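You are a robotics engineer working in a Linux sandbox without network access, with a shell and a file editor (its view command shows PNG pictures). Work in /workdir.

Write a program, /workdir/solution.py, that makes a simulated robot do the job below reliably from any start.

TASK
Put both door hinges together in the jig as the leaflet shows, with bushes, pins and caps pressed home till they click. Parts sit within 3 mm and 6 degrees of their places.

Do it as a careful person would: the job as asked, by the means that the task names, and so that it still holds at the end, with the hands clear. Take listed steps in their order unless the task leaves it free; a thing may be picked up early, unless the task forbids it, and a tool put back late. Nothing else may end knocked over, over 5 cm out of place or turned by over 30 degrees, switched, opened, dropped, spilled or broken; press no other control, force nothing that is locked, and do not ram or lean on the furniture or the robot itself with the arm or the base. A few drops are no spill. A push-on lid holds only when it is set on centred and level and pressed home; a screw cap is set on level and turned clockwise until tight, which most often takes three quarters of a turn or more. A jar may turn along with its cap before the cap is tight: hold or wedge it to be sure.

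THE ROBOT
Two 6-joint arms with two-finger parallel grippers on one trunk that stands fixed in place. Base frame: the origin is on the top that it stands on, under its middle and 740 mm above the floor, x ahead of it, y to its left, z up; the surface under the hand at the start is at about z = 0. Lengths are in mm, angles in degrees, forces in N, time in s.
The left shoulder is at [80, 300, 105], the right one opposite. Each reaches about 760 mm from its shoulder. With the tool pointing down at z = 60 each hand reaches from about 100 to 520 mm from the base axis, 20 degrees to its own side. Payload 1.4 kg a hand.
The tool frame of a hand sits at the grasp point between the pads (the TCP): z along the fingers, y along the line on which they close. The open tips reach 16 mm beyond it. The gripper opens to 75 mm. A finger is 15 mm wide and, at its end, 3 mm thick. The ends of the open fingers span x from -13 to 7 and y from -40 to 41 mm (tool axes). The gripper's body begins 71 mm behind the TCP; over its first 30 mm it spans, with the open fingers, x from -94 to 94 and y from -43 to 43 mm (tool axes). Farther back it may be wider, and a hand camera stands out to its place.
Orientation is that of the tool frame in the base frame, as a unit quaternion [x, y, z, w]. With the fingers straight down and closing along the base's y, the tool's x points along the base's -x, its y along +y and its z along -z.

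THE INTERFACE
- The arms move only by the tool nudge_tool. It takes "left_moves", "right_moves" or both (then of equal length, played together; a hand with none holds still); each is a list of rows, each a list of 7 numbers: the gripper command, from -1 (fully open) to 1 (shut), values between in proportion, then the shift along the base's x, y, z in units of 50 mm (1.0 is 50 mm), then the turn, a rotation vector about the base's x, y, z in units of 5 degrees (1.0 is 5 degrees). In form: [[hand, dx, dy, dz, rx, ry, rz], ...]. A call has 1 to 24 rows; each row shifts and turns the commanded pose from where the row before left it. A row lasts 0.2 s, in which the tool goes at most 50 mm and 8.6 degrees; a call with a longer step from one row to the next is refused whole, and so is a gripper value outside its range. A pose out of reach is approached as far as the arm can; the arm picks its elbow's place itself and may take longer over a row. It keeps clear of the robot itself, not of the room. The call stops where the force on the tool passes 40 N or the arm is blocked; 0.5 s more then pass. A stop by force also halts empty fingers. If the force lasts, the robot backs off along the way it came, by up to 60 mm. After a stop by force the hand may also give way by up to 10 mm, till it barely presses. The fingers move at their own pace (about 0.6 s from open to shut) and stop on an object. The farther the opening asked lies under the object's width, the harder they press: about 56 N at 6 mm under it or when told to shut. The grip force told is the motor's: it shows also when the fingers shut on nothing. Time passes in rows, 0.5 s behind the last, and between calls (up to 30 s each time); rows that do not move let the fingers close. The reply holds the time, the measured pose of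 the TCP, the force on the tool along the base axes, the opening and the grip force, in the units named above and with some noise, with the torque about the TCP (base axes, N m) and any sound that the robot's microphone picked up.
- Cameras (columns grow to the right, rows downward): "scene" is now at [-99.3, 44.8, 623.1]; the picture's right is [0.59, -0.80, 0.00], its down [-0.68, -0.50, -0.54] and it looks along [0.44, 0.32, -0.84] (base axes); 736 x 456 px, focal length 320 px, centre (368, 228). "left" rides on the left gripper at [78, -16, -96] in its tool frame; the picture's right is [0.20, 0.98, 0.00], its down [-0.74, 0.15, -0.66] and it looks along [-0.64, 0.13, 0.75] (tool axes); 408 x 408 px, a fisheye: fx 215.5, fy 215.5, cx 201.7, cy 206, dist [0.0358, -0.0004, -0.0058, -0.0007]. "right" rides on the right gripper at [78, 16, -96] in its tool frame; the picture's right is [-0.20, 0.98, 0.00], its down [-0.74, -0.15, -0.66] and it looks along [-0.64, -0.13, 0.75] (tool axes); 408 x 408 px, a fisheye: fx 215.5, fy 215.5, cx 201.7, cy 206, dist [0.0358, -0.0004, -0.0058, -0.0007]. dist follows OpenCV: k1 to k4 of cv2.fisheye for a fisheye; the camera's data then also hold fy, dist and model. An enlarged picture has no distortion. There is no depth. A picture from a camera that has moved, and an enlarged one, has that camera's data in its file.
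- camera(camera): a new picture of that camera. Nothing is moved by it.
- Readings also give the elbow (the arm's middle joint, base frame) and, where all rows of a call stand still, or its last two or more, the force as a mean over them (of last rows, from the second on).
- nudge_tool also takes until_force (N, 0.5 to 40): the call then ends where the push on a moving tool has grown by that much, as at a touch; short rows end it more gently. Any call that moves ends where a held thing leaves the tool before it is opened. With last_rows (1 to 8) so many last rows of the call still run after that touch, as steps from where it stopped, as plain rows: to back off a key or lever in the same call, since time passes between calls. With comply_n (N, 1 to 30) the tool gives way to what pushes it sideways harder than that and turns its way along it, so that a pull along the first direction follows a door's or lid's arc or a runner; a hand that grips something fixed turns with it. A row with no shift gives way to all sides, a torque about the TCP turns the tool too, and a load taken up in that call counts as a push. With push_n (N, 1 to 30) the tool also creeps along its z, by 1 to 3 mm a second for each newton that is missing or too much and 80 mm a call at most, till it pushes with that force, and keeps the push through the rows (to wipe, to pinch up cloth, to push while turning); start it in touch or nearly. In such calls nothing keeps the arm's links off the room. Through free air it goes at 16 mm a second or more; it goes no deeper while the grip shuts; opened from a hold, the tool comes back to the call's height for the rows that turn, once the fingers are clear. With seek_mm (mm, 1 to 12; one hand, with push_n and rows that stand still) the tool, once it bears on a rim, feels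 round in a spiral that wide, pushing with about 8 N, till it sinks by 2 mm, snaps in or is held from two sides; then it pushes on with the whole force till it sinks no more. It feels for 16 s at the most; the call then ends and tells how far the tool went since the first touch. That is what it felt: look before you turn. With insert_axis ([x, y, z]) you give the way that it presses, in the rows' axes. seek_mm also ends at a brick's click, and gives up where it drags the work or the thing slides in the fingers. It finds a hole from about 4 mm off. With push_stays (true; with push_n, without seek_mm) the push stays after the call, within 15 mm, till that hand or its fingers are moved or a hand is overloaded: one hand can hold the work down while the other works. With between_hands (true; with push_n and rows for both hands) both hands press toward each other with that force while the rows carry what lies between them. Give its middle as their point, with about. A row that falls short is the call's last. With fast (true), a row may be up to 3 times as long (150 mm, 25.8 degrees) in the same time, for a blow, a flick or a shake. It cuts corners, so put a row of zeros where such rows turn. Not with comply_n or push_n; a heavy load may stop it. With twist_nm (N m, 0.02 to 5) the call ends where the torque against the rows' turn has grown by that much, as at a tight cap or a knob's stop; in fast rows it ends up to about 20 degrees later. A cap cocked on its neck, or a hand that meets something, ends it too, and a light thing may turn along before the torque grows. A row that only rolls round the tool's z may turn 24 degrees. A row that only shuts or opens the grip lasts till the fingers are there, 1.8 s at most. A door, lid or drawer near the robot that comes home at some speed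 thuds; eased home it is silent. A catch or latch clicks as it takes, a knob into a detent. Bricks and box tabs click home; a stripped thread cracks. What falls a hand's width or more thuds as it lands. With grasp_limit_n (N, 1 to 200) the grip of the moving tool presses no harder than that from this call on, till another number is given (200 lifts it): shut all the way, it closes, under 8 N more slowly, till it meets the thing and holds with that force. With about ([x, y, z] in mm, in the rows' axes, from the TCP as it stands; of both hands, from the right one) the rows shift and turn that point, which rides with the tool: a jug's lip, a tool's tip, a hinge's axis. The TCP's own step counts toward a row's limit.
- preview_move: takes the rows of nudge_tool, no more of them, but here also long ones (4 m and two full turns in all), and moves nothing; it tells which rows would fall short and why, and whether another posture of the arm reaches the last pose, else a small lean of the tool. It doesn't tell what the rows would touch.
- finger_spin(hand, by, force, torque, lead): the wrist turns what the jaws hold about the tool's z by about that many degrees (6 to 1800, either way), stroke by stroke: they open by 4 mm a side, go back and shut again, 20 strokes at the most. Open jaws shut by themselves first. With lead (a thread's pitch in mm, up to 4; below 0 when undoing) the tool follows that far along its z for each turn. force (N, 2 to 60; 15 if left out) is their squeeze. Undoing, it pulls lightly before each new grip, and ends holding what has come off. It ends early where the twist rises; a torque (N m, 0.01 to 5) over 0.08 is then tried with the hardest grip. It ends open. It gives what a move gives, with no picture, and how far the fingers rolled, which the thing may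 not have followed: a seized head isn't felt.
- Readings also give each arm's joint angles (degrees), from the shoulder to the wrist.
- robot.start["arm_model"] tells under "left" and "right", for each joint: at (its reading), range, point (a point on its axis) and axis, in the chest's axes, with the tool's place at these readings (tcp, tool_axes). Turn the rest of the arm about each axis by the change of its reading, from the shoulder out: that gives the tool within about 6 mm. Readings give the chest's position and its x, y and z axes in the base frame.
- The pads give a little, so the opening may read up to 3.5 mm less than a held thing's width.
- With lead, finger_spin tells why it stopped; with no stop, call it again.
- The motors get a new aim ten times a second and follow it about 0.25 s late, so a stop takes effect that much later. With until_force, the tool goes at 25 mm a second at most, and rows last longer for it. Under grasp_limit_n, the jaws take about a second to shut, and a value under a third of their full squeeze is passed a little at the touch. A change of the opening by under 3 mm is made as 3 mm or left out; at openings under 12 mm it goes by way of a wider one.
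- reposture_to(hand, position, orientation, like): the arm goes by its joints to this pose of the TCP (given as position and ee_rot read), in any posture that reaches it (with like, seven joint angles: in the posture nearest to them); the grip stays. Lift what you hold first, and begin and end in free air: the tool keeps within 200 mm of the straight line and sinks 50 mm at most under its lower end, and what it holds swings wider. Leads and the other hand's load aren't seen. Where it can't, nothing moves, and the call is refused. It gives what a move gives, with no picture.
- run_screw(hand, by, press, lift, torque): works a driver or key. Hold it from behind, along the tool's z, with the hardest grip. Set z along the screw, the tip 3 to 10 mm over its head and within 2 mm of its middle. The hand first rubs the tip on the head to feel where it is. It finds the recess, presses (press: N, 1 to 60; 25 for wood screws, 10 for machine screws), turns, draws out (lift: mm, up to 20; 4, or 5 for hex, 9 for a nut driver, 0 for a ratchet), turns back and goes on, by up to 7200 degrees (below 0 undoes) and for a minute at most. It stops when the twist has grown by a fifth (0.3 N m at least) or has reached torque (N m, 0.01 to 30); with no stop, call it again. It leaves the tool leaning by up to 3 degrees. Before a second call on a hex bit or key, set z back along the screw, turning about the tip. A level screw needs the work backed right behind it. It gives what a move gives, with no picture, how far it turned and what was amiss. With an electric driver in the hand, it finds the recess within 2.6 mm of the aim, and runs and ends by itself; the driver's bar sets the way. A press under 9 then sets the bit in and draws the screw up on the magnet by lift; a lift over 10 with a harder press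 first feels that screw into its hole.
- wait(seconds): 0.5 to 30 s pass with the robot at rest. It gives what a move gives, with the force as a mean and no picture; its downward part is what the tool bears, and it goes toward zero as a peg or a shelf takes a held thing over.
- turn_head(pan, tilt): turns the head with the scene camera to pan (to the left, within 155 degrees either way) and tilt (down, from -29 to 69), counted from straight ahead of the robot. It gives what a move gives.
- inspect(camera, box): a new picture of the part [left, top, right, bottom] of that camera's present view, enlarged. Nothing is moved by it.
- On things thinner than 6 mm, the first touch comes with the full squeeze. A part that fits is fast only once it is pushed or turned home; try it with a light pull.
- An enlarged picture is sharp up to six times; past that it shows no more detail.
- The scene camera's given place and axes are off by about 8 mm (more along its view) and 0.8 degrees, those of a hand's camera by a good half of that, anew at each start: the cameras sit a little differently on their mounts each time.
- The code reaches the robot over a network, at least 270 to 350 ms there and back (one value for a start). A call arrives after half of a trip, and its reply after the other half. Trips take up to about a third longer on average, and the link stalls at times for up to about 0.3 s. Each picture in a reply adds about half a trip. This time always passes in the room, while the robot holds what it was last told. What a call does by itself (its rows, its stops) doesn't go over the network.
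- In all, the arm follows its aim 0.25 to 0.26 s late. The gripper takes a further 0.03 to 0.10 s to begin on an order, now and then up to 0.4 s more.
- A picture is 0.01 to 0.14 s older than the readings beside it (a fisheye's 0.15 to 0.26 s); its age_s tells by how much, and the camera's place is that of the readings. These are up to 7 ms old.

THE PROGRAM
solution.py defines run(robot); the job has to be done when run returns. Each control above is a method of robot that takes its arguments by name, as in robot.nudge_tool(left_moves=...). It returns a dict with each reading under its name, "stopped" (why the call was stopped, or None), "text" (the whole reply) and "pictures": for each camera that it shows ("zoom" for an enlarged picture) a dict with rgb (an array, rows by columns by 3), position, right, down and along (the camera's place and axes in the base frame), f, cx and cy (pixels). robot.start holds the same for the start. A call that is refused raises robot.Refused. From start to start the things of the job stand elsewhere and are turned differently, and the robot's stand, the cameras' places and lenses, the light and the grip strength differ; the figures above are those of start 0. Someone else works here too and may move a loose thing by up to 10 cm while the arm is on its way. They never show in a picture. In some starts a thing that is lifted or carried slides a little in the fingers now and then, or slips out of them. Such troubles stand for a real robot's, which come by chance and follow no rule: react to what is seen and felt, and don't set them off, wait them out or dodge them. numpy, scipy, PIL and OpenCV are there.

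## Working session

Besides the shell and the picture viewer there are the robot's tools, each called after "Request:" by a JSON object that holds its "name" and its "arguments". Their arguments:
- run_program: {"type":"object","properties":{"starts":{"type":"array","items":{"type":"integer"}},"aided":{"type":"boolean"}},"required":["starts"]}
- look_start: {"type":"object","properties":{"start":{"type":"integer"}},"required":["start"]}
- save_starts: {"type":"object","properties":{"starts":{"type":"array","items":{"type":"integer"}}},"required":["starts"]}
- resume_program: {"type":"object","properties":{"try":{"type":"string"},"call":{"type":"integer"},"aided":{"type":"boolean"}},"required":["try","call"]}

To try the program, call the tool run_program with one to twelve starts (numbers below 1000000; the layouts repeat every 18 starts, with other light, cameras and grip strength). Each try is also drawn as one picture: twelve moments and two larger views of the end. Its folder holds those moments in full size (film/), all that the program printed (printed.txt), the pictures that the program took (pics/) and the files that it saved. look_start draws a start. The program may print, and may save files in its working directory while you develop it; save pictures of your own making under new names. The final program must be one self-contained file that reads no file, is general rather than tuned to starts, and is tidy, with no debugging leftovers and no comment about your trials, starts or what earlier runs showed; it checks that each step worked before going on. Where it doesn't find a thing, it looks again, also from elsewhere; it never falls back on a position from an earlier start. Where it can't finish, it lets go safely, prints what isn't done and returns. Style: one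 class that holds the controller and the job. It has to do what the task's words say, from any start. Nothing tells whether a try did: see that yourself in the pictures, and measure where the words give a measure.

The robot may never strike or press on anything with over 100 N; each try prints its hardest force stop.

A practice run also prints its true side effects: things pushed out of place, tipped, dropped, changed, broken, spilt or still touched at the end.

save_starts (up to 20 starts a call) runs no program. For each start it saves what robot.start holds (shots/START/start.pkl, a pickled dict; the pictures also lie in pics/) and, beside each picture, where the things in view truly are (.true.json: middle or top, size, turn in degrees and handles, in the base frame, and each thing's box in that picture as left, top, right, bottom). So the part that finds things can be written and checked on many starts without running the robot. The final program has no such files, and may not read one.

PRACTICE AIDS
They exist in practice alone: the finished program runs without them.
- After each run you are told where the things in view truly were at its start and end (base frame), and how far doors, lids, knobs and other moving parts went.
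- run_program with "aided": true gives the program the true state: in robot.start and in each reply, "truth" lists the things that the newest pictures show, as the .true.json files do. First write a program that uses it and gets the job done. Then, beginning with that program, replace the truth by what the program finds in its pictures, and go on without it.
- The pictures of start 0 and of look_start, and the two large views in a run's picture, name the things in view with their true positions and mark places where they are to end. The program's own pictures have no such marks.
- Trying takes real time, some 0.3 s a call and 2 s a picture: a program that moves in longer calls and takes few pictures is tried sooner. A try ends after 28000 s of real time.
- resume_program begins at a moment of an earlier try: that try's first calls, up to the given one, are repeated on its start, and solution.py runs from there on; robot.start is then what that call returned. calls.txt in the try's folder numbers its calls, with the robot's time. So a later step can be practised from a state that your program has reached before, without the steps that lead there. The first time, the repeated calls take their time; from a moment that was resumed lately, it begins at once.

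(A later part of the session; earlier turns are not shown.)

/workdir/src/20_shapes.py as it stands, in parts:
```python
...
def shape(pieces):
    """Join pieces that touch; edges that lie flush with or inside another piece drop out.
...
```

```bash
cd /workdir && python3 -c "
import cv2,numpy as np,glob
fs=['runs/052_start146/pics/%s_zoom.png'%n for n in '044 047 054 062 063 065 066 067 069 070 072 075 076 077 078 080 081 083 084 086'.split()]
ims=[]
for f in fs:
    im=cv2.imread(f); im=cv2.resize(im,(300,300*im.shape[0]//im.shape[1])); c=np.zeros((300,300,3),np.uint8); c[:im.shape[0]]=im[:300]; cv2.putText(c,f[-12:-9],(3,14),0,.5,(255,0,255)); ims.append(c)
cv2.imwrite('view/a.png',np.vstack([np.hstack(ims[i:i+5]) for i in range(0,20,5)]))
"; sed -n 50,175p runs/052_start146/calls.txt | awk '{printf "%s:%s:%s ", $1,$2,substr($4,1,4)}'
```

```text
50:76.9:insp 51:77.5:insp 52:79.1:nudg 53:79.4:insp 54:80.0:insp 55:104.0:insp 56:108.5:insp 57:111.2:insp 58:114.5:insp 59:139.1:turn 60:139.4:insp 61:140.0:insp 62:142.2:insp 63:149.2:insp 64:151.5:insp 65:152.6:insp 66:156.3:turn 67:156.6:insp 68:157.2:insp 69:164.3:insp 70:166.7:insp 71:170.1:insp 72:172.2:insp 73:180.1:turn 74:180.4:insp 75:180.9:insp 76:186.9:insp 77:189.1:insp 78:192.7:insp 79:194.8:insp 80:201.1:prev 81:202.8:nudg 82:203.1:insp 83:203.7:insp 84:221.2:insp 85:223.3:insp 86:239.3:prev 87:244.3:nudg 88:245.5:nudg 89:245.9:insp 90:246.8:prev 91:252.3:nudg 92:252.6:insp 93:254.4:nudg 94:255.8:nudg 95:257.2:nudg 96:257.5:insp 97:258.1:insp 98:276.5:insp 99:279.6:insp 100:282.6:insp 101:284.5:insp 102:291.1:turn 103:291.5:insp 104:292.0:insp 105:297.6:insp 106:299.4:insp 107:301.2:insp 108:303.1:insp 109:307.7:turn 110:308.1:insp 111:308.6:insp 112:311.6:insp 113:314.6:insp 114:317.8:insp 115:319.7:insp 116:323.7:turn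 117:324.0:insp 118:324.6:insp 119:326.4:insp 120:329.6:insp 121:331.4:insp 122:333.3:insp 123:335.2:prev 124:337.7:nudg 125:338.0:insp 126:338.5:insp 127:355.1:insp 128:358.6:insp 129:360.6:insp 130:364.0:insp 131:366.0:prev 132:371.3:nudg 133:371.6:prev 134:376.1:nudg 135:376.4:insp 136:376.9:insp 137:392.8:insp 138:394.7:insp 139:396.7:prev 140:399.3:nudg 141:399.7:insp 142:400.2:insp 143:402.8:insp 144:421.4:insp 145:423.5:insp 146:425.6:insp 147:426.8:prev 148:429.9:nudg 149:430.2:insp 150:430.7:insp 151:439.8:insp 152:441.8:insp 153:443.8:insp 154:445.8:insp 155:447.8:prev 156:451.3:nudg 157:451.6:insp 158:452.1:insp 159:456.9:insp 160:462.7:insp 161:481.5:insp 162:483.5:insp 163:486.8:prev 164:490.9:nudg 165:492.9:turn 166:493.3:insp 167:493.9:insp 168:495.8:insp 169:499.1:insp 170:502.3:insp 171:504.2:insp 172:508.5:turn 173:508.8:insp 174:509.3:insp 175:511.3:insp 
```

View /workdir/view/a.png

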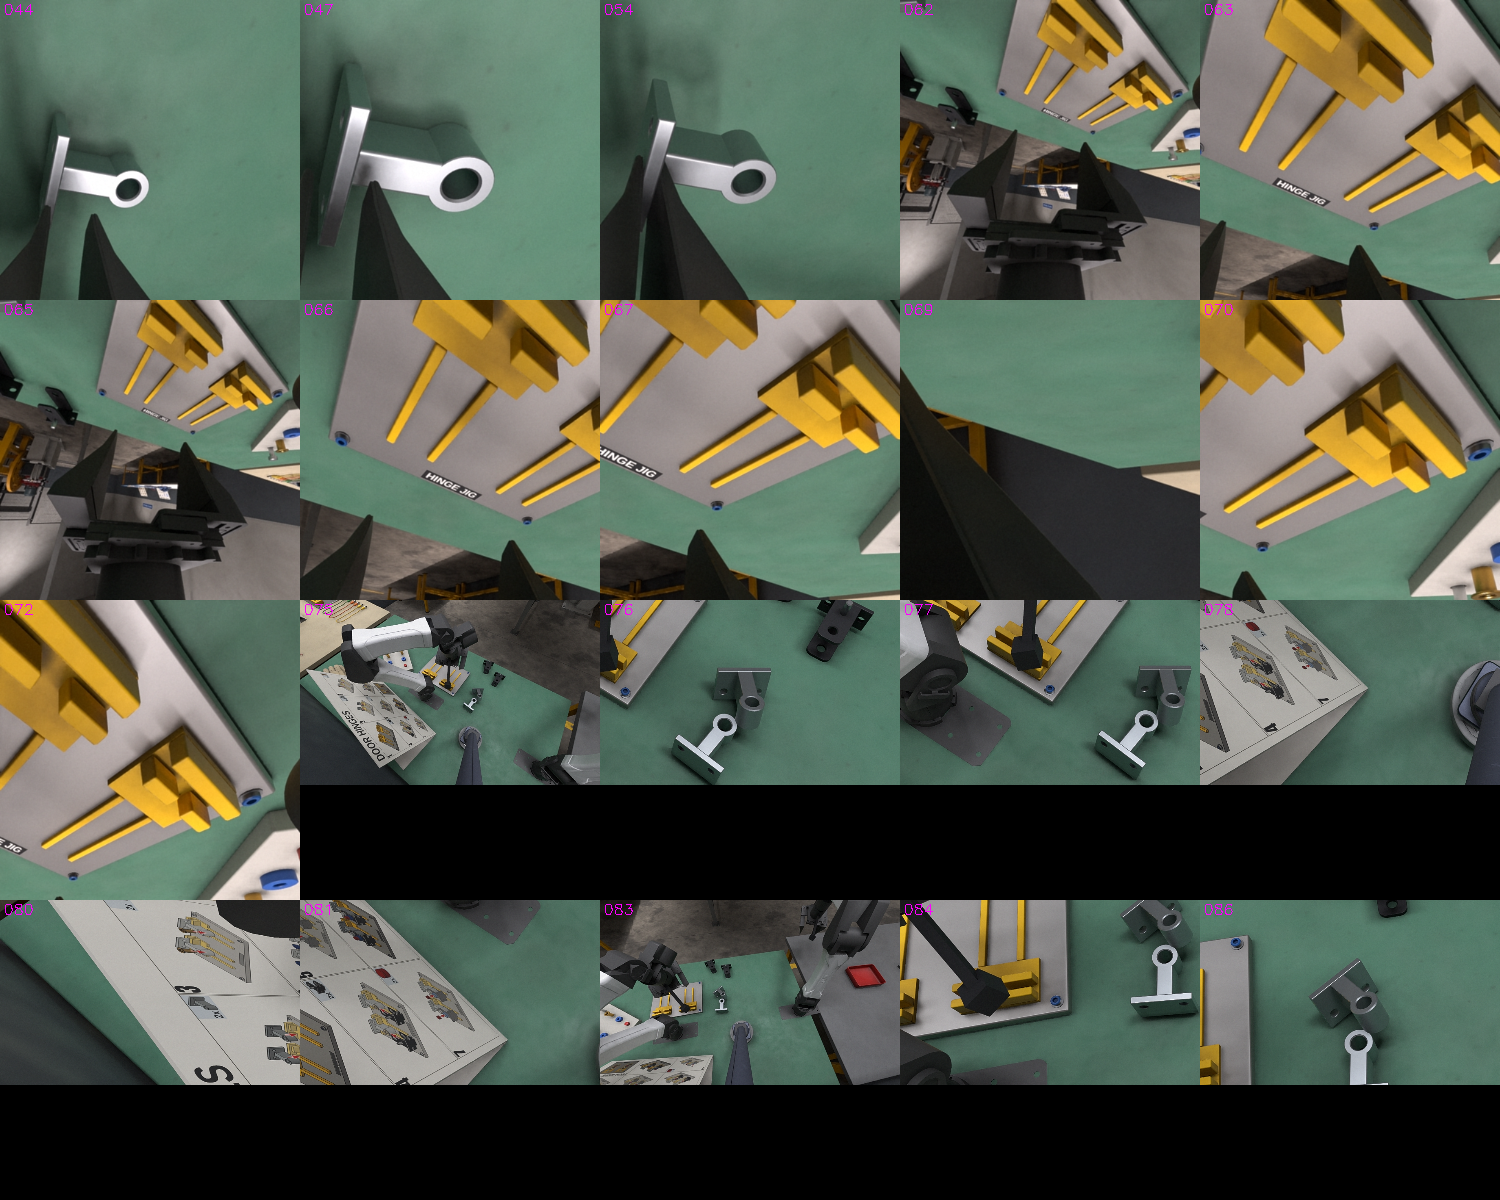

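```bash
cd /workdir && python3 -c "
import cv2,numpy as np,glob
fs=['runs/052_start146/pics/%s_zoom.png'%n for n in '076 086'.split()]
ims=[cv2.imread(f) for f in fs]
cv2.imwrite('view/a.png',np.hstack(ims))
"; cat src/25_models.py | sed -n 1,206p
```

```text
# ------------------------------------------------------- the parts' own shapes
STATIONS = (-60.0, 60.0)
PLATE_TOP, PAD_TOP, BOARD_TOP = 12.0, 18.0, 22.0


def jig_shape():
    pieces = [block((-124.1, 124.1), (-88.8, 89.7), (0, PLATE_TOP), "steel", 1.0, 8)]
    for x in STATIONS:
        pieces += [block((x - 37.8, x + 37.8), (30, 76.9), (PLATE_TOP + 1.2, PAD_TOP), "yellow"),
                   block((x - 37.1, x + 37.1), (68.0, 76.5), (PAD_TOP, 35.5), "yellow", 0.3)]
        for s in (-1, 1):
            pieces += [block((x + s * 9.1, x + s * 37.1), (52.0, 60.3), (PAD_TOP, 35.5), "yellow", 0.3),
                       block((x + s * 15.8, x + s * 22.7), (-54.3, 30), (PLATE_TOP + 1.2, PAD_TOP), "yellow", 0.3)]
    return shape(pieces)


def body_shape():
    return shape([turned([(12.9, 0), (12.9, 30)], "steel", 0.3), block((-8, 8), (9, 45.9), (0, 29.7), "steel", 0.8),
                  block((-29.1, 29.1), (45.9, 52), (0, 44.1), "steel"),
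                  rim((0, 0, 30), 8.2, Z, "steel"), rim((0, 0, 0), 7, -Z, "steel")]
                 + [rim((x, y, 31.3), 4.45, n, "steel") for x in (-19.4, 19.4) for y, n in ((45.9, -Y), (52, Y))])


def fork_shape():
    lug = [(s * (7.2 + 7.8 * np.cos(a)), 6.2 + 7.8 * np.sin(a)) for s in (-1, 1) for a in np.linspace(0, np.pi / 2, 5)]
    lug += [(-15, -45.3), (15, -45.3)]
    return shape([slab(lug, 0, 4.9, "dark", 0.5), slab(lug, 39.1, 44, "dark", 0.5),
                  block((-15, 15), (-50, -45.3), (0, 44), "dark", 0.5),
                  turned([(4, 44), (4, 64.4), (3.4, 65)], "steel", at=(0, -28.1), spacing=2.0)]
                 + [block((s * 15, s * 29), (-50, -45.3), (8.3, 44), "dark", 0.5) for s in (-1, 1)]
                 + [rim((0, 0, z), 6.1, n, "dark") for z, n in ((0, -Z), (4.9, Z), (39.1, -Z), (44, Z))]
                 + [rim((x, y, 26.4), 4.4, n, "dark") for x in (-21, 21) for y, n in ((-50, -Y), (-45.3, Y))])


def leaflet_shape():
    """The sheet alone gives the outline; the prop behind it only takes up room."""
    sheet = [(x, y, z) for x in (-210, 210) for y, z in ((-96, 0), (-95, 0), (38, 265))]
    prop = [(x, y, z) for x in (-210, 210) for y, z in ((-90, 0), (96, 0), (38, 255))]
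    model = shape([solid(sheet, "paper", 0, 8)])
    model.solids.append(solid(prop, "steel"))
    model.high[1] = 96
    return model


HOUSING = [block((-94, 22), (-60, 60), (-100, -70), "dark")]


@lru_cache(maxsize=None)
def finger_shape(opening):
    sections = [(15.0, (-7.8, 6.2), (-0.3, 2.1)), (-12.9, (-31.7, 7.2), (0.8, 6.75)), (-51.0, (-64.3, 8.5), (2.25, 21.85))]
    pieces = []
    for s in (-1, 1):
        tip, knee, root = ([(x, s * (opening / 2 + y), z) for x in xs for y in ys] for z, xs, ys in sections)
        pieces += [solid(tip + knee, "dark", 0.6, 1.0), solid(knee + root, "dark", 0.6, 6.0)]
    model = shape(pieces)
    model.sharp[:] = False
    model.solids += HOUSING
    return model


SHAPES = {
    "jig": jig_shape(),
    "board": shape([block((-105, 105), (-75, 75), (0, BOARD_TOP), "steel", 1.0, 6)]),
    "leaflet": leaflet_shape(),
    "body": body_shape(),
    "fork": fork_shape(),
    "bush": shape([turned([(6.65, 0), (6.95, 0.3), (6.95, 26.2)], "brass"),
                   turned([(10.92, 26.2), (10.92, 28.4)], "brass", 0.3),
                   rim((0, 0, 28.4), 6.0, Z, "brass"), rim((0, 0, 0), 5.3, -Z, "brass")]),
    "pin": shape([turned([(4.0, 0), (5.0, 1.5), (5.0, 43.5)], "steel"),
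                  turned([(8.85, 43.5), (8.85, 52.5), (7.4, 54)], "steel")]),
    "roller": shape([turned([(11.9, 0), (11.9, 12.1)], "blue", 0.4), rim((0, 0, 12.1), 5.05, Z, "blue")]),
    "cap": shape([turned([(7.9, 0), (8.0, 11.8)], "red", 0.3), rim((0, 0, 0), 4.2, -Z, "red")]),
}


# What shows of the robot on the bench: the bases of the mast and of the arms.
FEET = shape([turned([(58, 0), (58, 14)], "steel", spacing=20)]
             + [block((22, 98), (y - 102, y + 102), (0, 3), "steel", 0, 50) for y in (-300, 300)]
             + [turned([(44, 0), (44, 70)], "dark", at=(60, y), spacing=20) for y in (-300, 300)])


def kind_of(name):
    return name.split()[0]


def corners(low, high):
    return np.array([(x, y, z) for x in (low[0], high[0]) for y in (low[1], high[1]) for z in (low[2], high[2])], float)


def gap_to(model, P, within):
    """How far points in the model's frame lie outside its box or, within that distance of the box, outside its pieces."""
    gap = norm(np.maximum(np.maximum(model.low - P, P - model.high), 0))
    near = gap < within
    if near.any():
        gaps = [(P[near] @ piece.planes[:, :3].T + piece.planes[:, 3]).max(1) for piece in model.solids]
        gap[near] = np.maximum(np.min(gaps, axis=0), np.where(gap[near] > 0, gap[near], -np.inf))
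    return gap


def finger_gap(P, opening, spare=0.0):
    """How far points in the tool frame lie outside the fingers, whose outsides are grown by spare."""
    x, y, back = P[..., 0], np.abs(P[..., 1]) - opening / 2, 16 - P[..., 2]
    outside = np.maximum(np.maximum(0.96 * (y - 2.6 - 0.3 * back), x - 6.3 - 0.035 * back), -0.7 * (x + 7.5 + 1.03 * back))
    return np.maximum(np.maximum(outside - spare, -y), np.maximum(-back, back - 75))


def finger_tips(opening):
    return np.array([(6, x, s * (opening / 2 + y), 16, 0) for x in (-7.5, 6.3) for y in (0, 2.6) for s in (-1, 1)])


# The directions in a part's frame that may point down when it has fallen over.
FALLEN = {
    "body": [(0, 1, 0), (0.95, -0.32, 0), (-0.95, -0.32, 0), (0, -0.23, 0.97)],
    "fork": [(0, -1, 0), (0.97, 0.26, 0), (-0.97, 0.26, 0), (0, -0.75, 0.66),
             (0.7, 0.19, 0.69), (-0.7, 0.19, 0.69), (0, 0.48, 0.88)],
    "bush": [(0.99, 0, -0.15), (0, 0, 1)],
    "pin": [(1, 0, -0.09), (0, 0, 1)],
    "roller": [(1, 0, 0)],
    "cap": [(1, 0, 0), (0, 0, 1)],
}


def resting(kind, down):
    """The pose in which the thing touches a level top with that side of it down and its middle over the origin."""
    points, down = np.vstack([piece.points for piece in SHAPES[kind].solids]), unit(np.array(down, float))
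    middle = SHAPES[kind].dots.mean(0) * (0, kind not in ROUND, 1)
    R = rot(unit(np.cross(down, -Z) + 1e-6 * Y) * np.degrees(np.arccos(-down[2])))
    return frame(((points - middle) @ down).max() * Z - R @ middle, R)


@lru_cache(maxsize=None)
def rests(kind):
    """The poses in which the thing can lie, the upright one first. A pin stands upright only in a hole of the board."""
    upright = frame((BOARD["pin"][1] - BOARD_TOP) * Z) if kind == "pin" else resting(kind, -Z)
    return [upright] + [resting(kind, down) for down in FALLEN.get(kind, [])]


# Where a part is pinched: the point between the pads, the line they close on (None: any line across a round part),
# the part's width there, and how much less such a grip is liked.
PINCHES = {
    "body": [((0, 29, 23), "x", 16, 0), ((0, 22, 24), "x", 16, 1), ((0, 35, 26.5), "x", 16, 2), ((0, 29, 7), "x", 16, 8),
             ((0, 49, 38.5), "y", 6.1, 4), ((0, 0, 20), None, 25.8, 25), ((0, 25, 14.85), "z", 29.7, 20)]
            + [((x, 49, z), "y", 6.1, 10) for x in (-22, 22) for z in (8, 37)],
    "fork": [((0, -24, 39), "x", 30, 0), ((0, -17, 39), "x", 30, 1), ((0, -3, 40), "x", 30, 8), ((0, -10, 4), "x", 30, 12),
             ((0, -39, 5), "x", 30, 12), ((0, -28.1, 55), None, 8, 25), ((0, -12, 22), "z", 44, 20)]
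            + [((x, -47.6, z), "y", 4.7, 12) for x in (-25, 25) for z in (14, 38)],
    "bush": [((0, 0, 27.3), None, 22, 0), ((0, 0, 4), None, 14, 30)],
    "pin": [((0, 0, 51), None, 18, 0), ((0, 0, 48), None, 18, 3), ((0, 0, 6), None, 10, 30)],
    "roller": [((0, 0, 9), None, 24, 0)],
    "cap": [((0, 0, 8.5), None, 16, 0), ((0, 0, 2), None, 16, 30)],
}
LINES = {"x": rot(Z * 90), "y": np.eye(3), "z": rot(Y * 90) @ rot(Z * 90), None: np.eye(3)}  # they lay the tool's y on each
PAD = np.array([-1.5, 0, 9.0])  # the point between the pads, in the tool frame
SLIDE = np.array([1, 0.03, 1, 0.1, 3, 0.1])  # how a held part moves between the pads, if it does
ROUND = ("bush", "pin", "roller", "cap")
LOOKS = {"jig": "yellow", "bush": "brass", "roller": "blue", "cap": "red"}  # the things that are found by their colour
BOARD = {"cap": (-75, BOARD_TOP), "roller": (-25, BOARD_TOP), "bush": (25, BOARD_TOP), "pin": (75, 5)}  # x and z of its places
WEIGHTS = {"body": ((0, 29, 18), 3.3), "fork": ((0, -29, 24), 2.2), "pin": ((0, 0, 32), 0.5), "bush": ((0, 0, 17), 0.2),
           "roller": ((0, 0, 6), 0.1), "cap": ((0, 0, 6), 0)}  # the centre of mass and the weight in N
DEAR = 26.0  # a carry that costs more than this is weighed against one with a regrip on the way
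SEAT_ROOM = -6.0  # a part that would reach farther than this into an arm's foot can't be seated
FLOOR = 72.0  # what the arms carry about stays above this height


@lru_cache(maxsize=None)
def grips_of(kind, steep):
    """The ways to hold a part: tool poses in its frame, with the width, a dislike and the family of each.

    Without steep, the fingers come from above the part. Grips of one family differ only by a turn about a round part's axis."""
    rows, model = [], SHAPES[kind]
    pitches = range(-180, 180, 10) if steep else range(-35, 41, 5)
    for point, line, width, dislike in PINCHES[kind]:
        for pitch, shallow in product(pitches, (0, 3) if steep and kind in ROUND else (0,)):
            family, cost = len(rows), dislike + 2 * shallow + min((pitch / 10) ** 2, 20)
            for yaw in range(0, 360, 180 if line else 15 + 15 * (dislike > 20)):
                R = LINES[line] @ pointing(yaw, pitch)
                grip = frame(point - R @ (PAD + shallow * Z), R)
                if finger_gap(apply(inv(grip), model.dots), width + 5, 1.5).min() > 1.5:
                    rows.append((grip, width, cost, family if kind in ROUND else len(rows)))
    pose, width, dislike, family = map(np.array, zip(*rows))
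    return SimpleNamespace(pose=pose, width=width, dislike=dislike, family=family)


def chosen(grips, which):
    return SimpleNamespace(**{key: column[which] for key, column in vars(grips).items()})


def step_of(host, seat, hover, entry, stops, give, proud=0.0, rest=0.0, tips=0.0):
    return SimpleNamespace(host=host, seat=np.array(seat), hover=hover, entry=entry, stops=stops, give=give,
                           proud=proud, rest=rest, tips=tips)


# The leaflet's steps, in their order. A leaf's seat is given from its station, any other in the frame of the part's host.
# From the hover height over the seat the part comes down to where it enters and is fed in by way of the stops (y, z, how
# far short it may stay), aiming past each by give. One that snaps in may stand proud by so much, and likely rests at that
# height, before it is pressed with the fingertips that far apart.
STEPS = {
    "body": step_of("jig", (0, 15.2, PAD_TOP), 42, 17.5, [(0, 13.5, 1.6), (0, 0, 7.5)], 2.5),
    "bush": step_of("body", (0, 0, 3.8), 46, 26.2, [(0, 22.5, 1.4), (0, 10, 5)], 2.0, 14, 1.2, 14),
    "fork": step_of("body", (0, 15.2, PLATE_TOP), 50, 6, [(-32, 0, 2.2), (-16, 0, 3), (0, 0, 1.2)], 2.5),
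    "pin": step_of("fork", (0, 0, 0.5), 64, 43.5, [(0, 40, 1.4), (0, 33.5, 1.6), (0, 27, 3)], 3.0, 34, 25),
    "roller": step_of("fork", (0, -28.1, 44), 34, 21, [(0, 17, 1.5), (0, 4, 5)], 2.0),
    "cap": step_of("fork", (0, -28.1, 56), 24, 9, [(0, 5, 1.8)], 2.5, 9, 3),
}
PARTS = [f"{kind} {station}" for kind in STEPS for station in (0, 1)]
```

View /workdir/view/a.png

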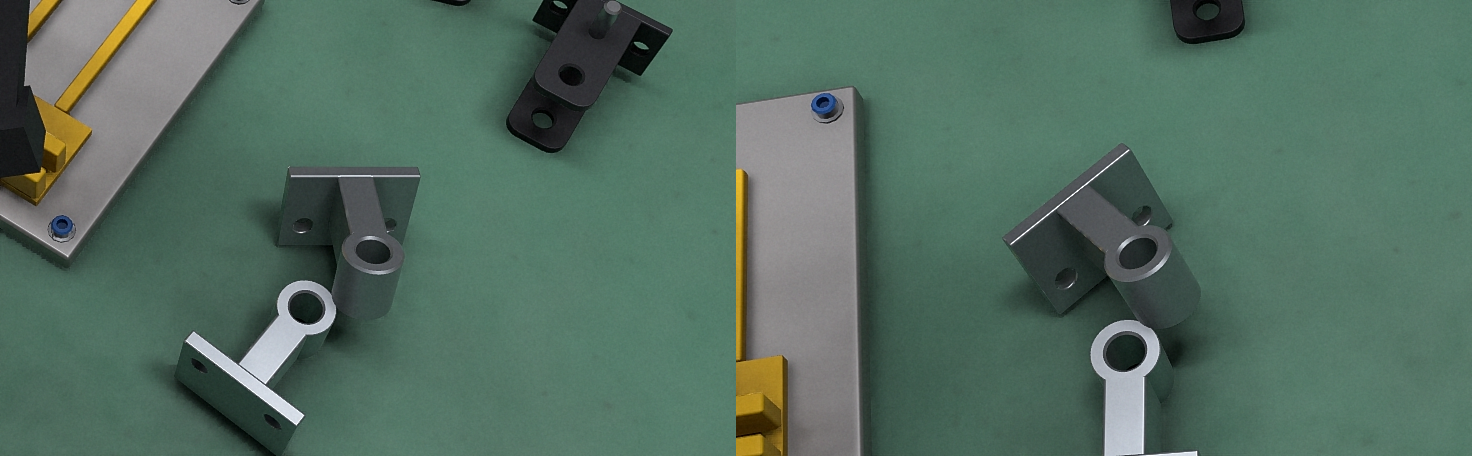

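```bash
cd /workdir && cat src/44_job.py
```

```text
    # --------------------------------------------------------------- the job
    def park(self, hand):
        """Take the arm to its rest, or to another one where it can't get there."""
        arm = self.arms[hand]
        for _ in range(3):
            if not arm.parked:
                try:
                    self.go(hand, forward(hand, arm.rest))
                    arm.parked = True
                except RuntimeError:
                    self.choose_rest(hand)
        if not arm.parked:
            raise RuntimeError(f"the {hand} arm doesn't get out of the way")

    def take_turn(self, hand):
        """Clear the other arm away. A hand's first turn begins with looks at its fingers and the jig, to learn its errors."""
        self.park(OTHER[hand])
        arm, self.active = self.arms[hand], hand
        arm.parked = False
        if arm.known:
            return
        arm.known, arm.opening = True, 40.0
        tools = np.vstack([self.stances(apply(self.pose("jig"), (x, 20, 0)), (125,)) for x in (-60, 0, 60)])
        costs, postures = self.costs(hand, tools[:, None], 40), backward(hand, tools)
        fingers_seen = False
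        for _ in range(3):
            if costs.min() < np.inf:
                self.go(hand, tools[costs.argmin()])
            if not fingers_seen:
                self.grip(hand, 40)
                fingers_seen = self.look(hand, hand, 10)
            if costs.min() < np.inf:
                self.observe(self.picture(hand, apply(self.pose("jig"), corners((-100, -55, 12), (100, 80, 35)))), "jig")
                costs += 12 * np.exp(-(norm(postures - postures[costs.argmin()]) / 70) ** 2)

    def host(self, name):
        """The thing that takes the part."""
        host = STEPS[kind_of(name)].host
        return host if host == "jig" else f"{host} {name.split()[1]}"

    def seat(self, name):
        """Where the part belongs, level and facing the way the jig does."""
        jig, place = self.pose("jig"), STEPS[kind_of(name)].seat
        if kind_of(name) in ROUND:
            return frame(apply(self.pose(self.host(name)), place), jig[:3, :3])
        return jig @ frame(place + X * STATIONS[int(name.split()[1])])

    def off_seat(self, name):
        """How far the part is from its seat, along the jig's axes, and by what angle."""
        off = inv(self.seat(name)) @ self.pose(name)
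        return off[:3, 3], tilt_of(off) if kind_of(name) in ROUND else norm(rotvec(off))

    def has_clicked(self, name):
        return STEPS[kind_of(name)].proud > 0 and self.clicks > self.nodes[name].clicks

    def is_placed(self, name):
        """Whether the part sits in its seat, or over it where it has yet to be pressed. A body comes down with its fork."""
        shift, angle = self.off_seat(name)
        if self.has_clicked(name):
            return norm(shift) < 7
        if kind_of(name) == "body" and name.replace("body", "fork") in self.riders(name):
            return norm(shift[:2]) < 4 and shift[2] < 9 and angle < 10
        return norm(shift[:2]) < 2.2 and -2 < shift[2] < 2 + STEPS[kind_of(name)].proud and angle < 5

    def has_entered(self, name):
        """Whether the part is so far into or onto its host that lifting it might lift that too."""
        shift, angle = self.off_seat(name)
        if kind_of(name) == "fork":
            return norm(self.pose(name, self.host(name))[:3, 3]) < 26 and shift[2] < 10 and angle < 25
        return kind_of(name) == "pin" and norm(shift[:2]) < 3 and shift[2] < 32

    def foot_room(self, name, stop):
        """How far the part keeps from the arms' feet at that stop on its way in."""
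        y, z, _ = STEPS[kind_of(name)].stops[stop]
        return foot_gap(apply(self.seat(name) @ frame((0, y, z)), self.model(name).dots)).min()

    def plan_carry(self, name, aside):
        """Choose a hand and a grip for the part that serve for its seat as well, or else for a place to regrip at."""
        way_up, way_in = self.way_up(name, self.pose(name)), self.way_in(name)
        for steep in (False, True):
            grips = grips_of(kind_of(name), steep)
            here = {hand: self.grip_costs(hand, name, grips, way_up, 14) + self.snags(name, grips) for hand in SIDE}
            plan = self.best_carry(grips, here, {hand: self.grip_costs(hand, name, grips, way_in, 7) for hand in SIDE})
            if plan.cost < DEAR and not aside:
                return plan
        plan.cost += aside * FAR
        return plan if self.has_entered(name) else min(plan, self.relay(name, grips, here), key=lambda option: option.cost)

    def pick(self, name, aside):
        """Go to the part, see that it is still there, grip it, check the grip by the fingers' opening, and lift it."""
        kind, pose, plan = kind_of(name), self.pose(name), self.plan_carry(name, aside)
        if plan.cost >= FAR:
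            self.lose(name, "can't be taken where it seems to lie")
        hand, arm = plan.hand, self.arms[plan.hand]
        self.trail("pick", name, hand, plan.cost, plan.width, rotvec(plan.grip @ DOWN4))
        if not arm.known:
            return self.take_turn(hand)
        self.take_turn(hand)
        arm.opening = plan.width + 14
        self.go(hand, backed(self.pose(name) @ plan.grip, self.way_up(name, pose)[1][2, 3] - pose[2, 3]))
        self.loosen(name, (1, 1, 0.2, 0.3, 0.3, 1))
        turns = kind not in ROUND or tilt_of(pose) > 20
        if not self.look(hand, name, 22, (8, 8, 1 + 7 * (tilt_of(pose) > 20), 2, 2, 10 * turns)):
            self.lose(name, "isn't where it was")
        if self.room(hand, backward(hand, self.pose(name) @ plan.grip)[None], arm.opening, skip=name).min() < -3:
            raise RuntimeError(f"no room to take the {name} that way")
        self.line(hand, backed(self.pose(name) @ plan.grip, 17), 15)
        view = self.picture(hand, self.bounds(name, 6))
        self.observe(view, hand)
        if not self.observe(view, name, (3, 3, 3, 3, 3, 3 * turns)):
            self.lose(name, "isn't where it was")
        self.settle(hand, self.pose(name) @ plan.grip, 1.2)
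        self.grip(hand, 0)
        arm.width = self.state[hand + "_gripper_width"]
        self.trail("gripped", arm.width, twist(plan.grip @ self.pose(name, hand)))
        if not max(plan.width - 4, plan.width / 2) < arm.width < plan.width + 2:
            self.grip(hand, max(arm.width, plan.width) + 12)
            self.loosen(name, (5, 5, 1, 2, 2, 8))
            raise RuntimeError(f"the grip on the {name} failed")
        self.take_hold(hand, name, plan.grip)
        arm.aside, arm.place, self.nodes[name].misses = plan.place is not None, plan.place, []
        if kind == "fork" and self.has_entered(name):
            return self.slide_home(hand, name)
        self.line(hand, shifted(self.pose(hand), 22 * Z), 6)
        self.lift(hand, max(20, FLOOR - self.bounds(name)[:, 2].min()))

    def take_hold(self, hand, name, grip):
        """Note that the part is in the hand: the pads have centred it between them and squared it up."""
        self.arms[hand].load = name
        self.hand_over(name, hand)
        square = FAR if kind_of(name) in ROUND else 0.3
        self.loosen(name, (0.5, 5, 0.4, 5, 1, 5 * (square < 1)), frame(PAD))
        self.assume(name, hand, inv(grip), (FAR, 0.25, FAR, 0.6, FAR, square), apply(grip, PAD))

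    def watch_load(self, view, name):
        """Observe the part in the hand, allowing for its having slid or swung between the pads."""
        self.loosen(name, 0.15 * SLIDE, frame(PAD))
        return any(self.observe(view, name, doubt * SLIDE, frame(PAD)) for doubt in (4, 10))

    def watch_seat(self, hand, name):
        """Look at the held part and at what is to take it."""
        around = apply(self.seat(name), corners((-25, -25, 0), (25, 25, STEPS[kind_of(name)].entry)))
        view = self.picture(hand, np.vstack([self.bounds(name, 4), around]))
        host = self.host(name)
        self.observe(view, "jig")
        if host != "jig" and not any(self.observe(view, host, doubt) for doubt in (None, (2, 2, 0.5, 2, 2, 2))):
            self.trail("!! unseen", host, self.nodes[host].absences)
            if self.nodes[host].absences > 2:
                self.lose(host, "has left its seat")
        seen = 0 or \
        self.watch_load(view, name)
        if not seen:  # DEV
            self.trail("!! unseen", name)
        self.trail("off seat", *self.off_seat(name), "in hand", twist(self.pose(name, hand) @ DOWN4))

    def deliver(self, hand, name):
        """Take the held part to its seat or, where this grip doesn't allow that, to a place where it can be taken anew."""
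        self.watch_load(self.picture(hand, self.bounds(name, 10)), name)
        self.trail("deliver", name)
        turns = np.array([flat(0, 0, 0, yaw) for yaw in range(0, 360 if kind_of(name) in ROUND else 1, 10)])
        count = np.ones(len(turns))
        grips = SimpleNamespace(pose=turns @ self.pose(hand, name), width=self.arms[hand].width * count,
                                dislike=0 * count, family=0 * count.astype(int))
        costs = self.grip_costs(hand, name, grips, self.way_in(name), 7)
        if costs.min() < np.inf and not self.arms[hand].aside:
            return self.install(hand, name, turns[costs.argmin()])
        planned, self.arms[hand].place = self.arms[hand].place, None
        for gap in (0, 7, 14, 21):  # the fingertips may stand out under the part
            place = self.relay(name, grips, {hand: 0 * count}, planned, gap).place
            if place is not None:
                break
        else:
            self.arms[hand].aside = False
            raise RuntimeError(f"no place to put the {name} down")
        way = self.way_up(name, place)
        goal = place @ grips.pose[self.grip_costs(hand, name, grips, way, 10).argmin()]
        self.go(hand, shifted(goal, way[1][:3, 3] - place[:3, 3]))
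        self.line(hand, shifted(goal, 8 * Z))
        self.line(hand, shifted(goal, -2.5 * Z), 3, push=0)
        self.release(hand, None)
        self.loosen(name, (2, 2, 2, 3, 3, 3))
        lowest = apply(place, self.model(name).dots)[:, 2].min()
        self.assume(name, None, shifted(place, -Z * lowest), (FAR, FAR, 0.3, 0.3, 0.3, FAR))

    def feed(self, hand, goal, way, give, short):
        """Push the held part along the way to the tool's goal, and work it in with small circles where it catches.

        Tells whether it got there, or no more than so much short of it."""
        beyond = shifted(goal, give * way)
        self.line(hand, beyond, 2.5, push=0)
        u = unit(np.cross(way, (1, 1, 1) - way * sum(way)))
        for radius in (1.2, 2.4, 3.6, 0):
            lag = (goal[:3, 3] - self.pose(hand)[:3, 3]) @ way
            self.trail("feed", radius, "lag %.1f" % lag, self.pose(hand)[:3, 3] - goal[:3, 3], self.state[hand + "_ft_force"])
            if lag < short or not radius:
                return lag < short
            circle = [radius * rot(way * angle) @ u for angle in range(0, 450, 45)] + [np.zeros(3)]
            self.follow(hand, backward(hand, np.array([shifted(beyond, step) for step in circle])), push=0)

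    def install(self, hand, name, turn):
        """Line the held part up over its seat, feed it in and let go. Each time it catches, the aim is spread wider."""
        step, node = STEPS[kind_of(name)], self.nodes[name]

        def tool_for(y, z):
            radius = min(0.7 * np.sqrt(node.tries), 2) if node.tries % 3 == 2 and z >= step.stops[0][1] else 0
            spread = rot(Z * 137 * node.tries) @ X * radius * (1, kind_of(name) != "fork", 0)
            return self.seat(name) @ frame(spread + (0, y, z)) @ turn @ self.pose(hand, name)

        start = step.stops[0][0]
        self.go(hand, tool_for(start, step.hover))
        self.watch_seat(hand, name)
        for _ in range(4):
            for _ in range(3):
                self.settle(hand, tool_for(start, step.entry + 3), 0.7)
                self.watch_seat(hand, name)
                if norm((tool_for(start, step.entry + 3) - self.pose(hand))[:2, 3]) < 0.8:
                    break
            node.clicks = self.clicks
            last = (start, step.entry + 3)
            for y, z, short in step.stops:
                way = self.seat(name)[:3, :3] @ unit(np.r_[0, y - last[0], z - last[1]])
                if not self.feed(hand, tool_for(y, z), way, step.give, short + 0.1 * min(node.tries, 8)):
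                    break
                last = (y, z)
            else:
                if kind_of(name) not in ROUND:
                    self.watch_seat(hand, name)
                if kind_of(name) in ROUND or norm(self.off_seat(name)[0][:2]) < 4.5 and self.off_seat(name)[1] < 6:
                    self.release(hand, self.host(name))
                    return self.settle_in(hand, name)
            node.tries += 1
            along = self.off_seat(name)[0][1]
            if self.has_entered(name) and (kind_of(name) == "pin" or last != step.stops[0][:2] and along > -4):
                break
            self.line(hand, shifted(self.pose(hand), self.seat(name)[:3, 1] * min(start - along, 0) * (start < 0)), 5)
            self.line(hand, tool_for(start, step.entry + 4), 5)
        self.arms[hand].aside = node.tries % 12 >= 8 and not self.riders(name)[1:]
        raise RuntimeError(f"the {name} doesn't go in")

    def slide_home(self, hand, name):
        """Bring a held fork that is on its knuckle already down between the rails and up to its stop."""
        self.watch_seat(hand, name)
        shift, seat = self.off_seat(name)[0], self.seat(name)
        self.line(hand, seat @ frame(shift.clip((0, -FAR, 0), (0, -2, FAR))) @ self.pose(hand, name), 2.5, push=0)
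        for place, way in (((0, min(shift[1], -2), 0), -Z), ((0, 0, 0), seat[:3, 1])):
            self.feed(hand, seat @ frame(place) @ self.pose(hand, name), way, 2.5, 1.2)
        self.release(hand, self.host(name))
        for part in (self.host(name), name):
            self.settle_in(hand, part)

    def release(self, hand, parent):
        """Ease off, open the fingers and draw them up."""
        self.follow(hand, [self.true_joints(hand)], push=0)
        self.let_go(hand, parent)
        self.grip(hand, self.arms[hand].width + 8)
        self.lift(hand, 24)

    def settle_in(self, hand, name):
        """See where the part that was let go has come to rest."""
        step, host = STEPS[kind_of(name)], self.host(name)
        snaps = step.proud > 0 and not self.has_clicked(name)
        rest = inv(self.pose(host)) @ shifted(self.seat(name), Z * step.rest * snaps)
        height, tilt = (3.2, 1.7) if snaps else (0.2, 0.2)
        self.declare(name, host, rest, (0.8, 0.8, height, tilt, tilt, 1.5 * (kind_of(name) not in ROUND)))
        if not self.inspect(hand, name) and not self.has_clicked(name):
            self.lose(name, "isn't in its seat")

    def inspect(self, hand, name):
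        """Look at a part in the jig, at first close to its seat and then more widely. Tells whether it was found."""
        view = self.picture(hand, self.bounds(name, 14))
        for thing in dict.fromkeys(("jig", self.host(name))):
            self.observe(view, thing)
        doubt = np.array([3, 3, 5, 6, 6, 5 * (kind_of(name) not in ROUND)])
        found = any(self.observe(view, name, times * doubt) for times in (1, 2.5))
        self.trail("rests", name, found, *self.off_seat(name))
        return found

    def press(self, name):
        """Press the part with the fingertips, harder and harder, till it clicks."""
        step, model = STEPS[kind_of(name)], self.model(name)
        axes = np.array([pointing(yaw, pitch) for yaw in range(0, 360, 10) for pitch in range(-35, 46, 5)])
        tips = np.c_[-0.6 - 6.9 * np.clip(axes[:, 2, 0] / 0.15, -1, 1), np.zeros(len(axes)), np.full(len(axes), 16)]
        tools = np.array([frame(model.high[2] * Z - R @ tip, R) for R, tip in zip(axes, tips)])
        way = np.array([shifted(self.seat(name), Z * z) for z in (0, step.proud + 10)])
        costs = {hand: self.costs(hand, way @ tools[:, None], step.tips, name) + 25 * axes[:, 2, 0] ** 2
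                 + norm((backward(hand, way[1] @ tools) - self.true_joints(hand)) * JOINT_WEIGHT) / 10 for hand in SIDE}
        hand = min(SIDE, key=lambda hand: costs[hand].min())
        if costs[hand].min() == np.inf:
            raise RuntimeError(f"no way to press the {name}")
        tool = tools[costs[hand].argmin()]
        self.take_turn(hand)
        moved = norm((backward(hand, way[1] @ tool) - self.true_joints(hand)) * JOINT_WEIGHT)
        self.arms[hand].opening = step.tips
        self.go(hand, way[1] @ tool)
        if moved > 15:
            self.inspect(hand, name)
        shift = self.off_seat(name)[0] * (0.5, 0.5, 1)
        touch = self.seat(name) @ frame(shift) @ tool
        self.settle(hand, shifted(touch, 3.5 * Z), 1.0)
        self.line(hand, touch, 2.5, push=3)
        force = 10.0
        for _ in range(16):
            if self.has_clicked(name) or self.state[hand + "_ft_force"][2] > 32:
                break
            touch[2, 3] = min(touch[2, 3], self.pose(hand)[2, 3])
            self.follow(hand, [backward(hand, touch)] * 3, push=force)
            self.trail("press", int(force), self.pose(hand)[:3, 3] - (self.seat(name) @ tool)[:3, 3], self.state[hand + "_ft_force"], self.state.get("heard"))
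            force += 7 if force < 24 else 4 * (force < 28 or touch[2, 3] - self.pose(hand)[2, 3] < 2)
        touch[2, 3] = self.pose(hand)[2, 3]
        self.follow(hand, [backward(hand, touch)] * 2, push=0)
        self.lift(hand, 22)
        if self.has_clicked(name):
            return self.settle_in(hand, name)
        self.loosen(name, (0.3, 0.3, step.proud / 2, 1, 1, 0))
        self.inspect(hand, name)

    def recover(self):
        """After trouble, get the working hand clear of what is under it. A part that has entered its host stays there."""
        hand = self.active
        if hand:
            name = self.arms[hand].load
            if name and self.has_entered(name):
                self.release(hand, self.host(name))
                self.loosen(name, (1, 1, 2, 1, 1, 1))
                self.inspect(hand, name)
            for _ in range(3):
                with suppress(RuntimeError):
                    self.lift(hand, float(np.clip(FLOOR + 20 - self.pose(hand)[2, 3], 0, 60)))
                if not self.back_away(hand):
                    break

    def fit(self, name, aside=False):
        """Do whatever the part needs next until it is in its place or, with aside, out of the jig."""
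        trouble, last, presses, host = None, "too many tries", 0, self.host(name)
        self.nodes[name].clicks = self.clicks
        for _ in range(30):
            if host != "jig" and (self.is_lost(host) or norm(self.off_seat(host)[0]) > 10):
                self.set_down()
                self.fit(host)
            try:
                if trouble:
                    trouble = None
                    self.recover()
                holder = next((hand for hand, arm in self.arms.items() if arm.load == name), None)
                if holder:
                    self.deliver(holder, name)
                elif self.is_lost(name):
                    if not self.find_again(name):
                        last = "it can't be found"
                        break
                elif aside and not self.top_at(self.middle(name)):
                    return
                elif aside or not self.is_placed(name):
                    self.pick(name, aside)
                elif STEPS[kind_of(name)].proud and not self.has_clicked(name):
                    if presses == 6:
                        last = "it doesn't click"
                        break
                    self.press(name)
                    presses += 1
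                else:
                    return
            except self.troubles as error:
                trouble = last = error
                self.trail("!!", name, error)
        raise RuntimeError(last)

    def swap_stations(self):
        """From now on the leaves and bushes meant for one station are meant for the other."""
        swap = {f"{kind} {i}": f"{kind} {1 - i}" for kind in ("body", "bush", "fork") for i in (0, 1)}
        self.nodes = {swap.get(name, name): node for name, node in self.nodes.items()}
        for node in self.nodes.values():
            node.parent = swap.get(node.parent, node.parent)

    def lift_across(self, station):
        """Where an arm's foot bars the fork's slide, put the fork on at the other station and swap the two bodies."""
        other = 1 - station
        self.fit(f"fork {other}")
        self.hand_over(f"fork {other}", f"body {other}")
        self.fit(f"body {station}", aside=True)
        self.swap_stations()
        self.fit(f"body {station}")
        self.loosen(f"fork {station}", (1, 3, 1, 2, 1, 2))
        self.inspect(self.active, f"fork {station}")
        self.fit(f"fork {station}")
        self.fit(f"body {other}")

    def set_down(self):
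        """Put whatever a hand holds on a free spot of the bench, or failing that straight down, and get clear of it."""
        for attempt in range(5):
            with suppress(*self.troubles):
                self.recover()
                for hand, arm in self.arms.items():
                    if arm.load and attempt < 3:
                        arm.aside = True
                        self.deliver(hand, arm.load)
                    elif arm.load:
                        lowest = apply(self.pose(arm.load), self.model(arm.load).dots)[:, 2].min()
                        self.ask("nudge_tool", until_force=12, **{hand + "_moves": [[1, 0, 0, -lowest / 1000, 0, 0, 0]] * 20})
                        arm.aim = self.reading(hand)
                        self.release(hand, None)
                return

    def assemble(self):
        """Work through the leaflet. A hinge that can't be finished is left as far as it got."""
        for name in PARTS:
            station = name.split()[1]
            try:
                if name == "fork 0" and not self.undone:
                    for barred in (0, 1):
                        if self.foot_room(f"fork {barred}", 0) < 3 and self.foot_room(f"fork {barred}", -1) > SEAT_ROOM:
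                            self.lift_across(barred)
                if any(part.endswith(station) and (self.is_lost(part) or not self.is_placed(part)) for part in self.undone):
                    raise RuntimeError("a step before it isn't done")
                if kind_of(name) == "fork" and self.foot_room(name, -1) <= SEAT_ROOM:
                    raise RuntimeError("the block that an arm stands on takes up its seat")
                self.fit(name)
                self.trail("DONE", name, self.state["clock"])
            except self.troubles as error:
                self.undone[name] = error
                self.trail("FAILED", name, error)
                self.set_down()

    def review(self):
        """Look once more at each finished hinge, and note the parts that have left their places."""
        for station in (0, 1):
            if f"cap {station}" not in self.undone:
                for view in self.hand_views(self.middle(f"fork {station}"), 1):
                    view = self.picture(view.source, np.vstack([self.bounds(f"{kind} {station}", 10) for kind in STEPS]))
                    self.observe(view, "jig")
                    for name in (f"{kind} {station}" for kind in ("body", "fork", "roller", "cap")):
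                        found = self.observe(view, name, (3, 3, 1, 1, 1, 4 * (kind_of(name) not in ROUND)))
                        shift, angle = self.off_seat(name)
                        self.trail("review", name, found, shift, angle)
                        if not found or max(norm(shift[:2]), abs(shift[2])) > 3 or angle > 6:
                            self.undone[name] = "it isn't seen in its place at the end"

    def work(self):
        """Do the job, leave the hands clear of it, and tell what isn't done."""
        try:
            self.survey()
            for hand in SIDE:
                self.choose_rest(hand)
            self.assemble()
            self.review()
        except Exception as error:  # whatever went wrong, the hands still have to let go and get clear
            self.undone["the job"] = error
        self.set_down()
        for hand in SIDE:
            with suppress(*self.troubles):
                self.park(hand)
        print("\n".join(f"Not done: {name}: {why}" for name, why in self.undone.items()) or "Both hinges are put together.")
```

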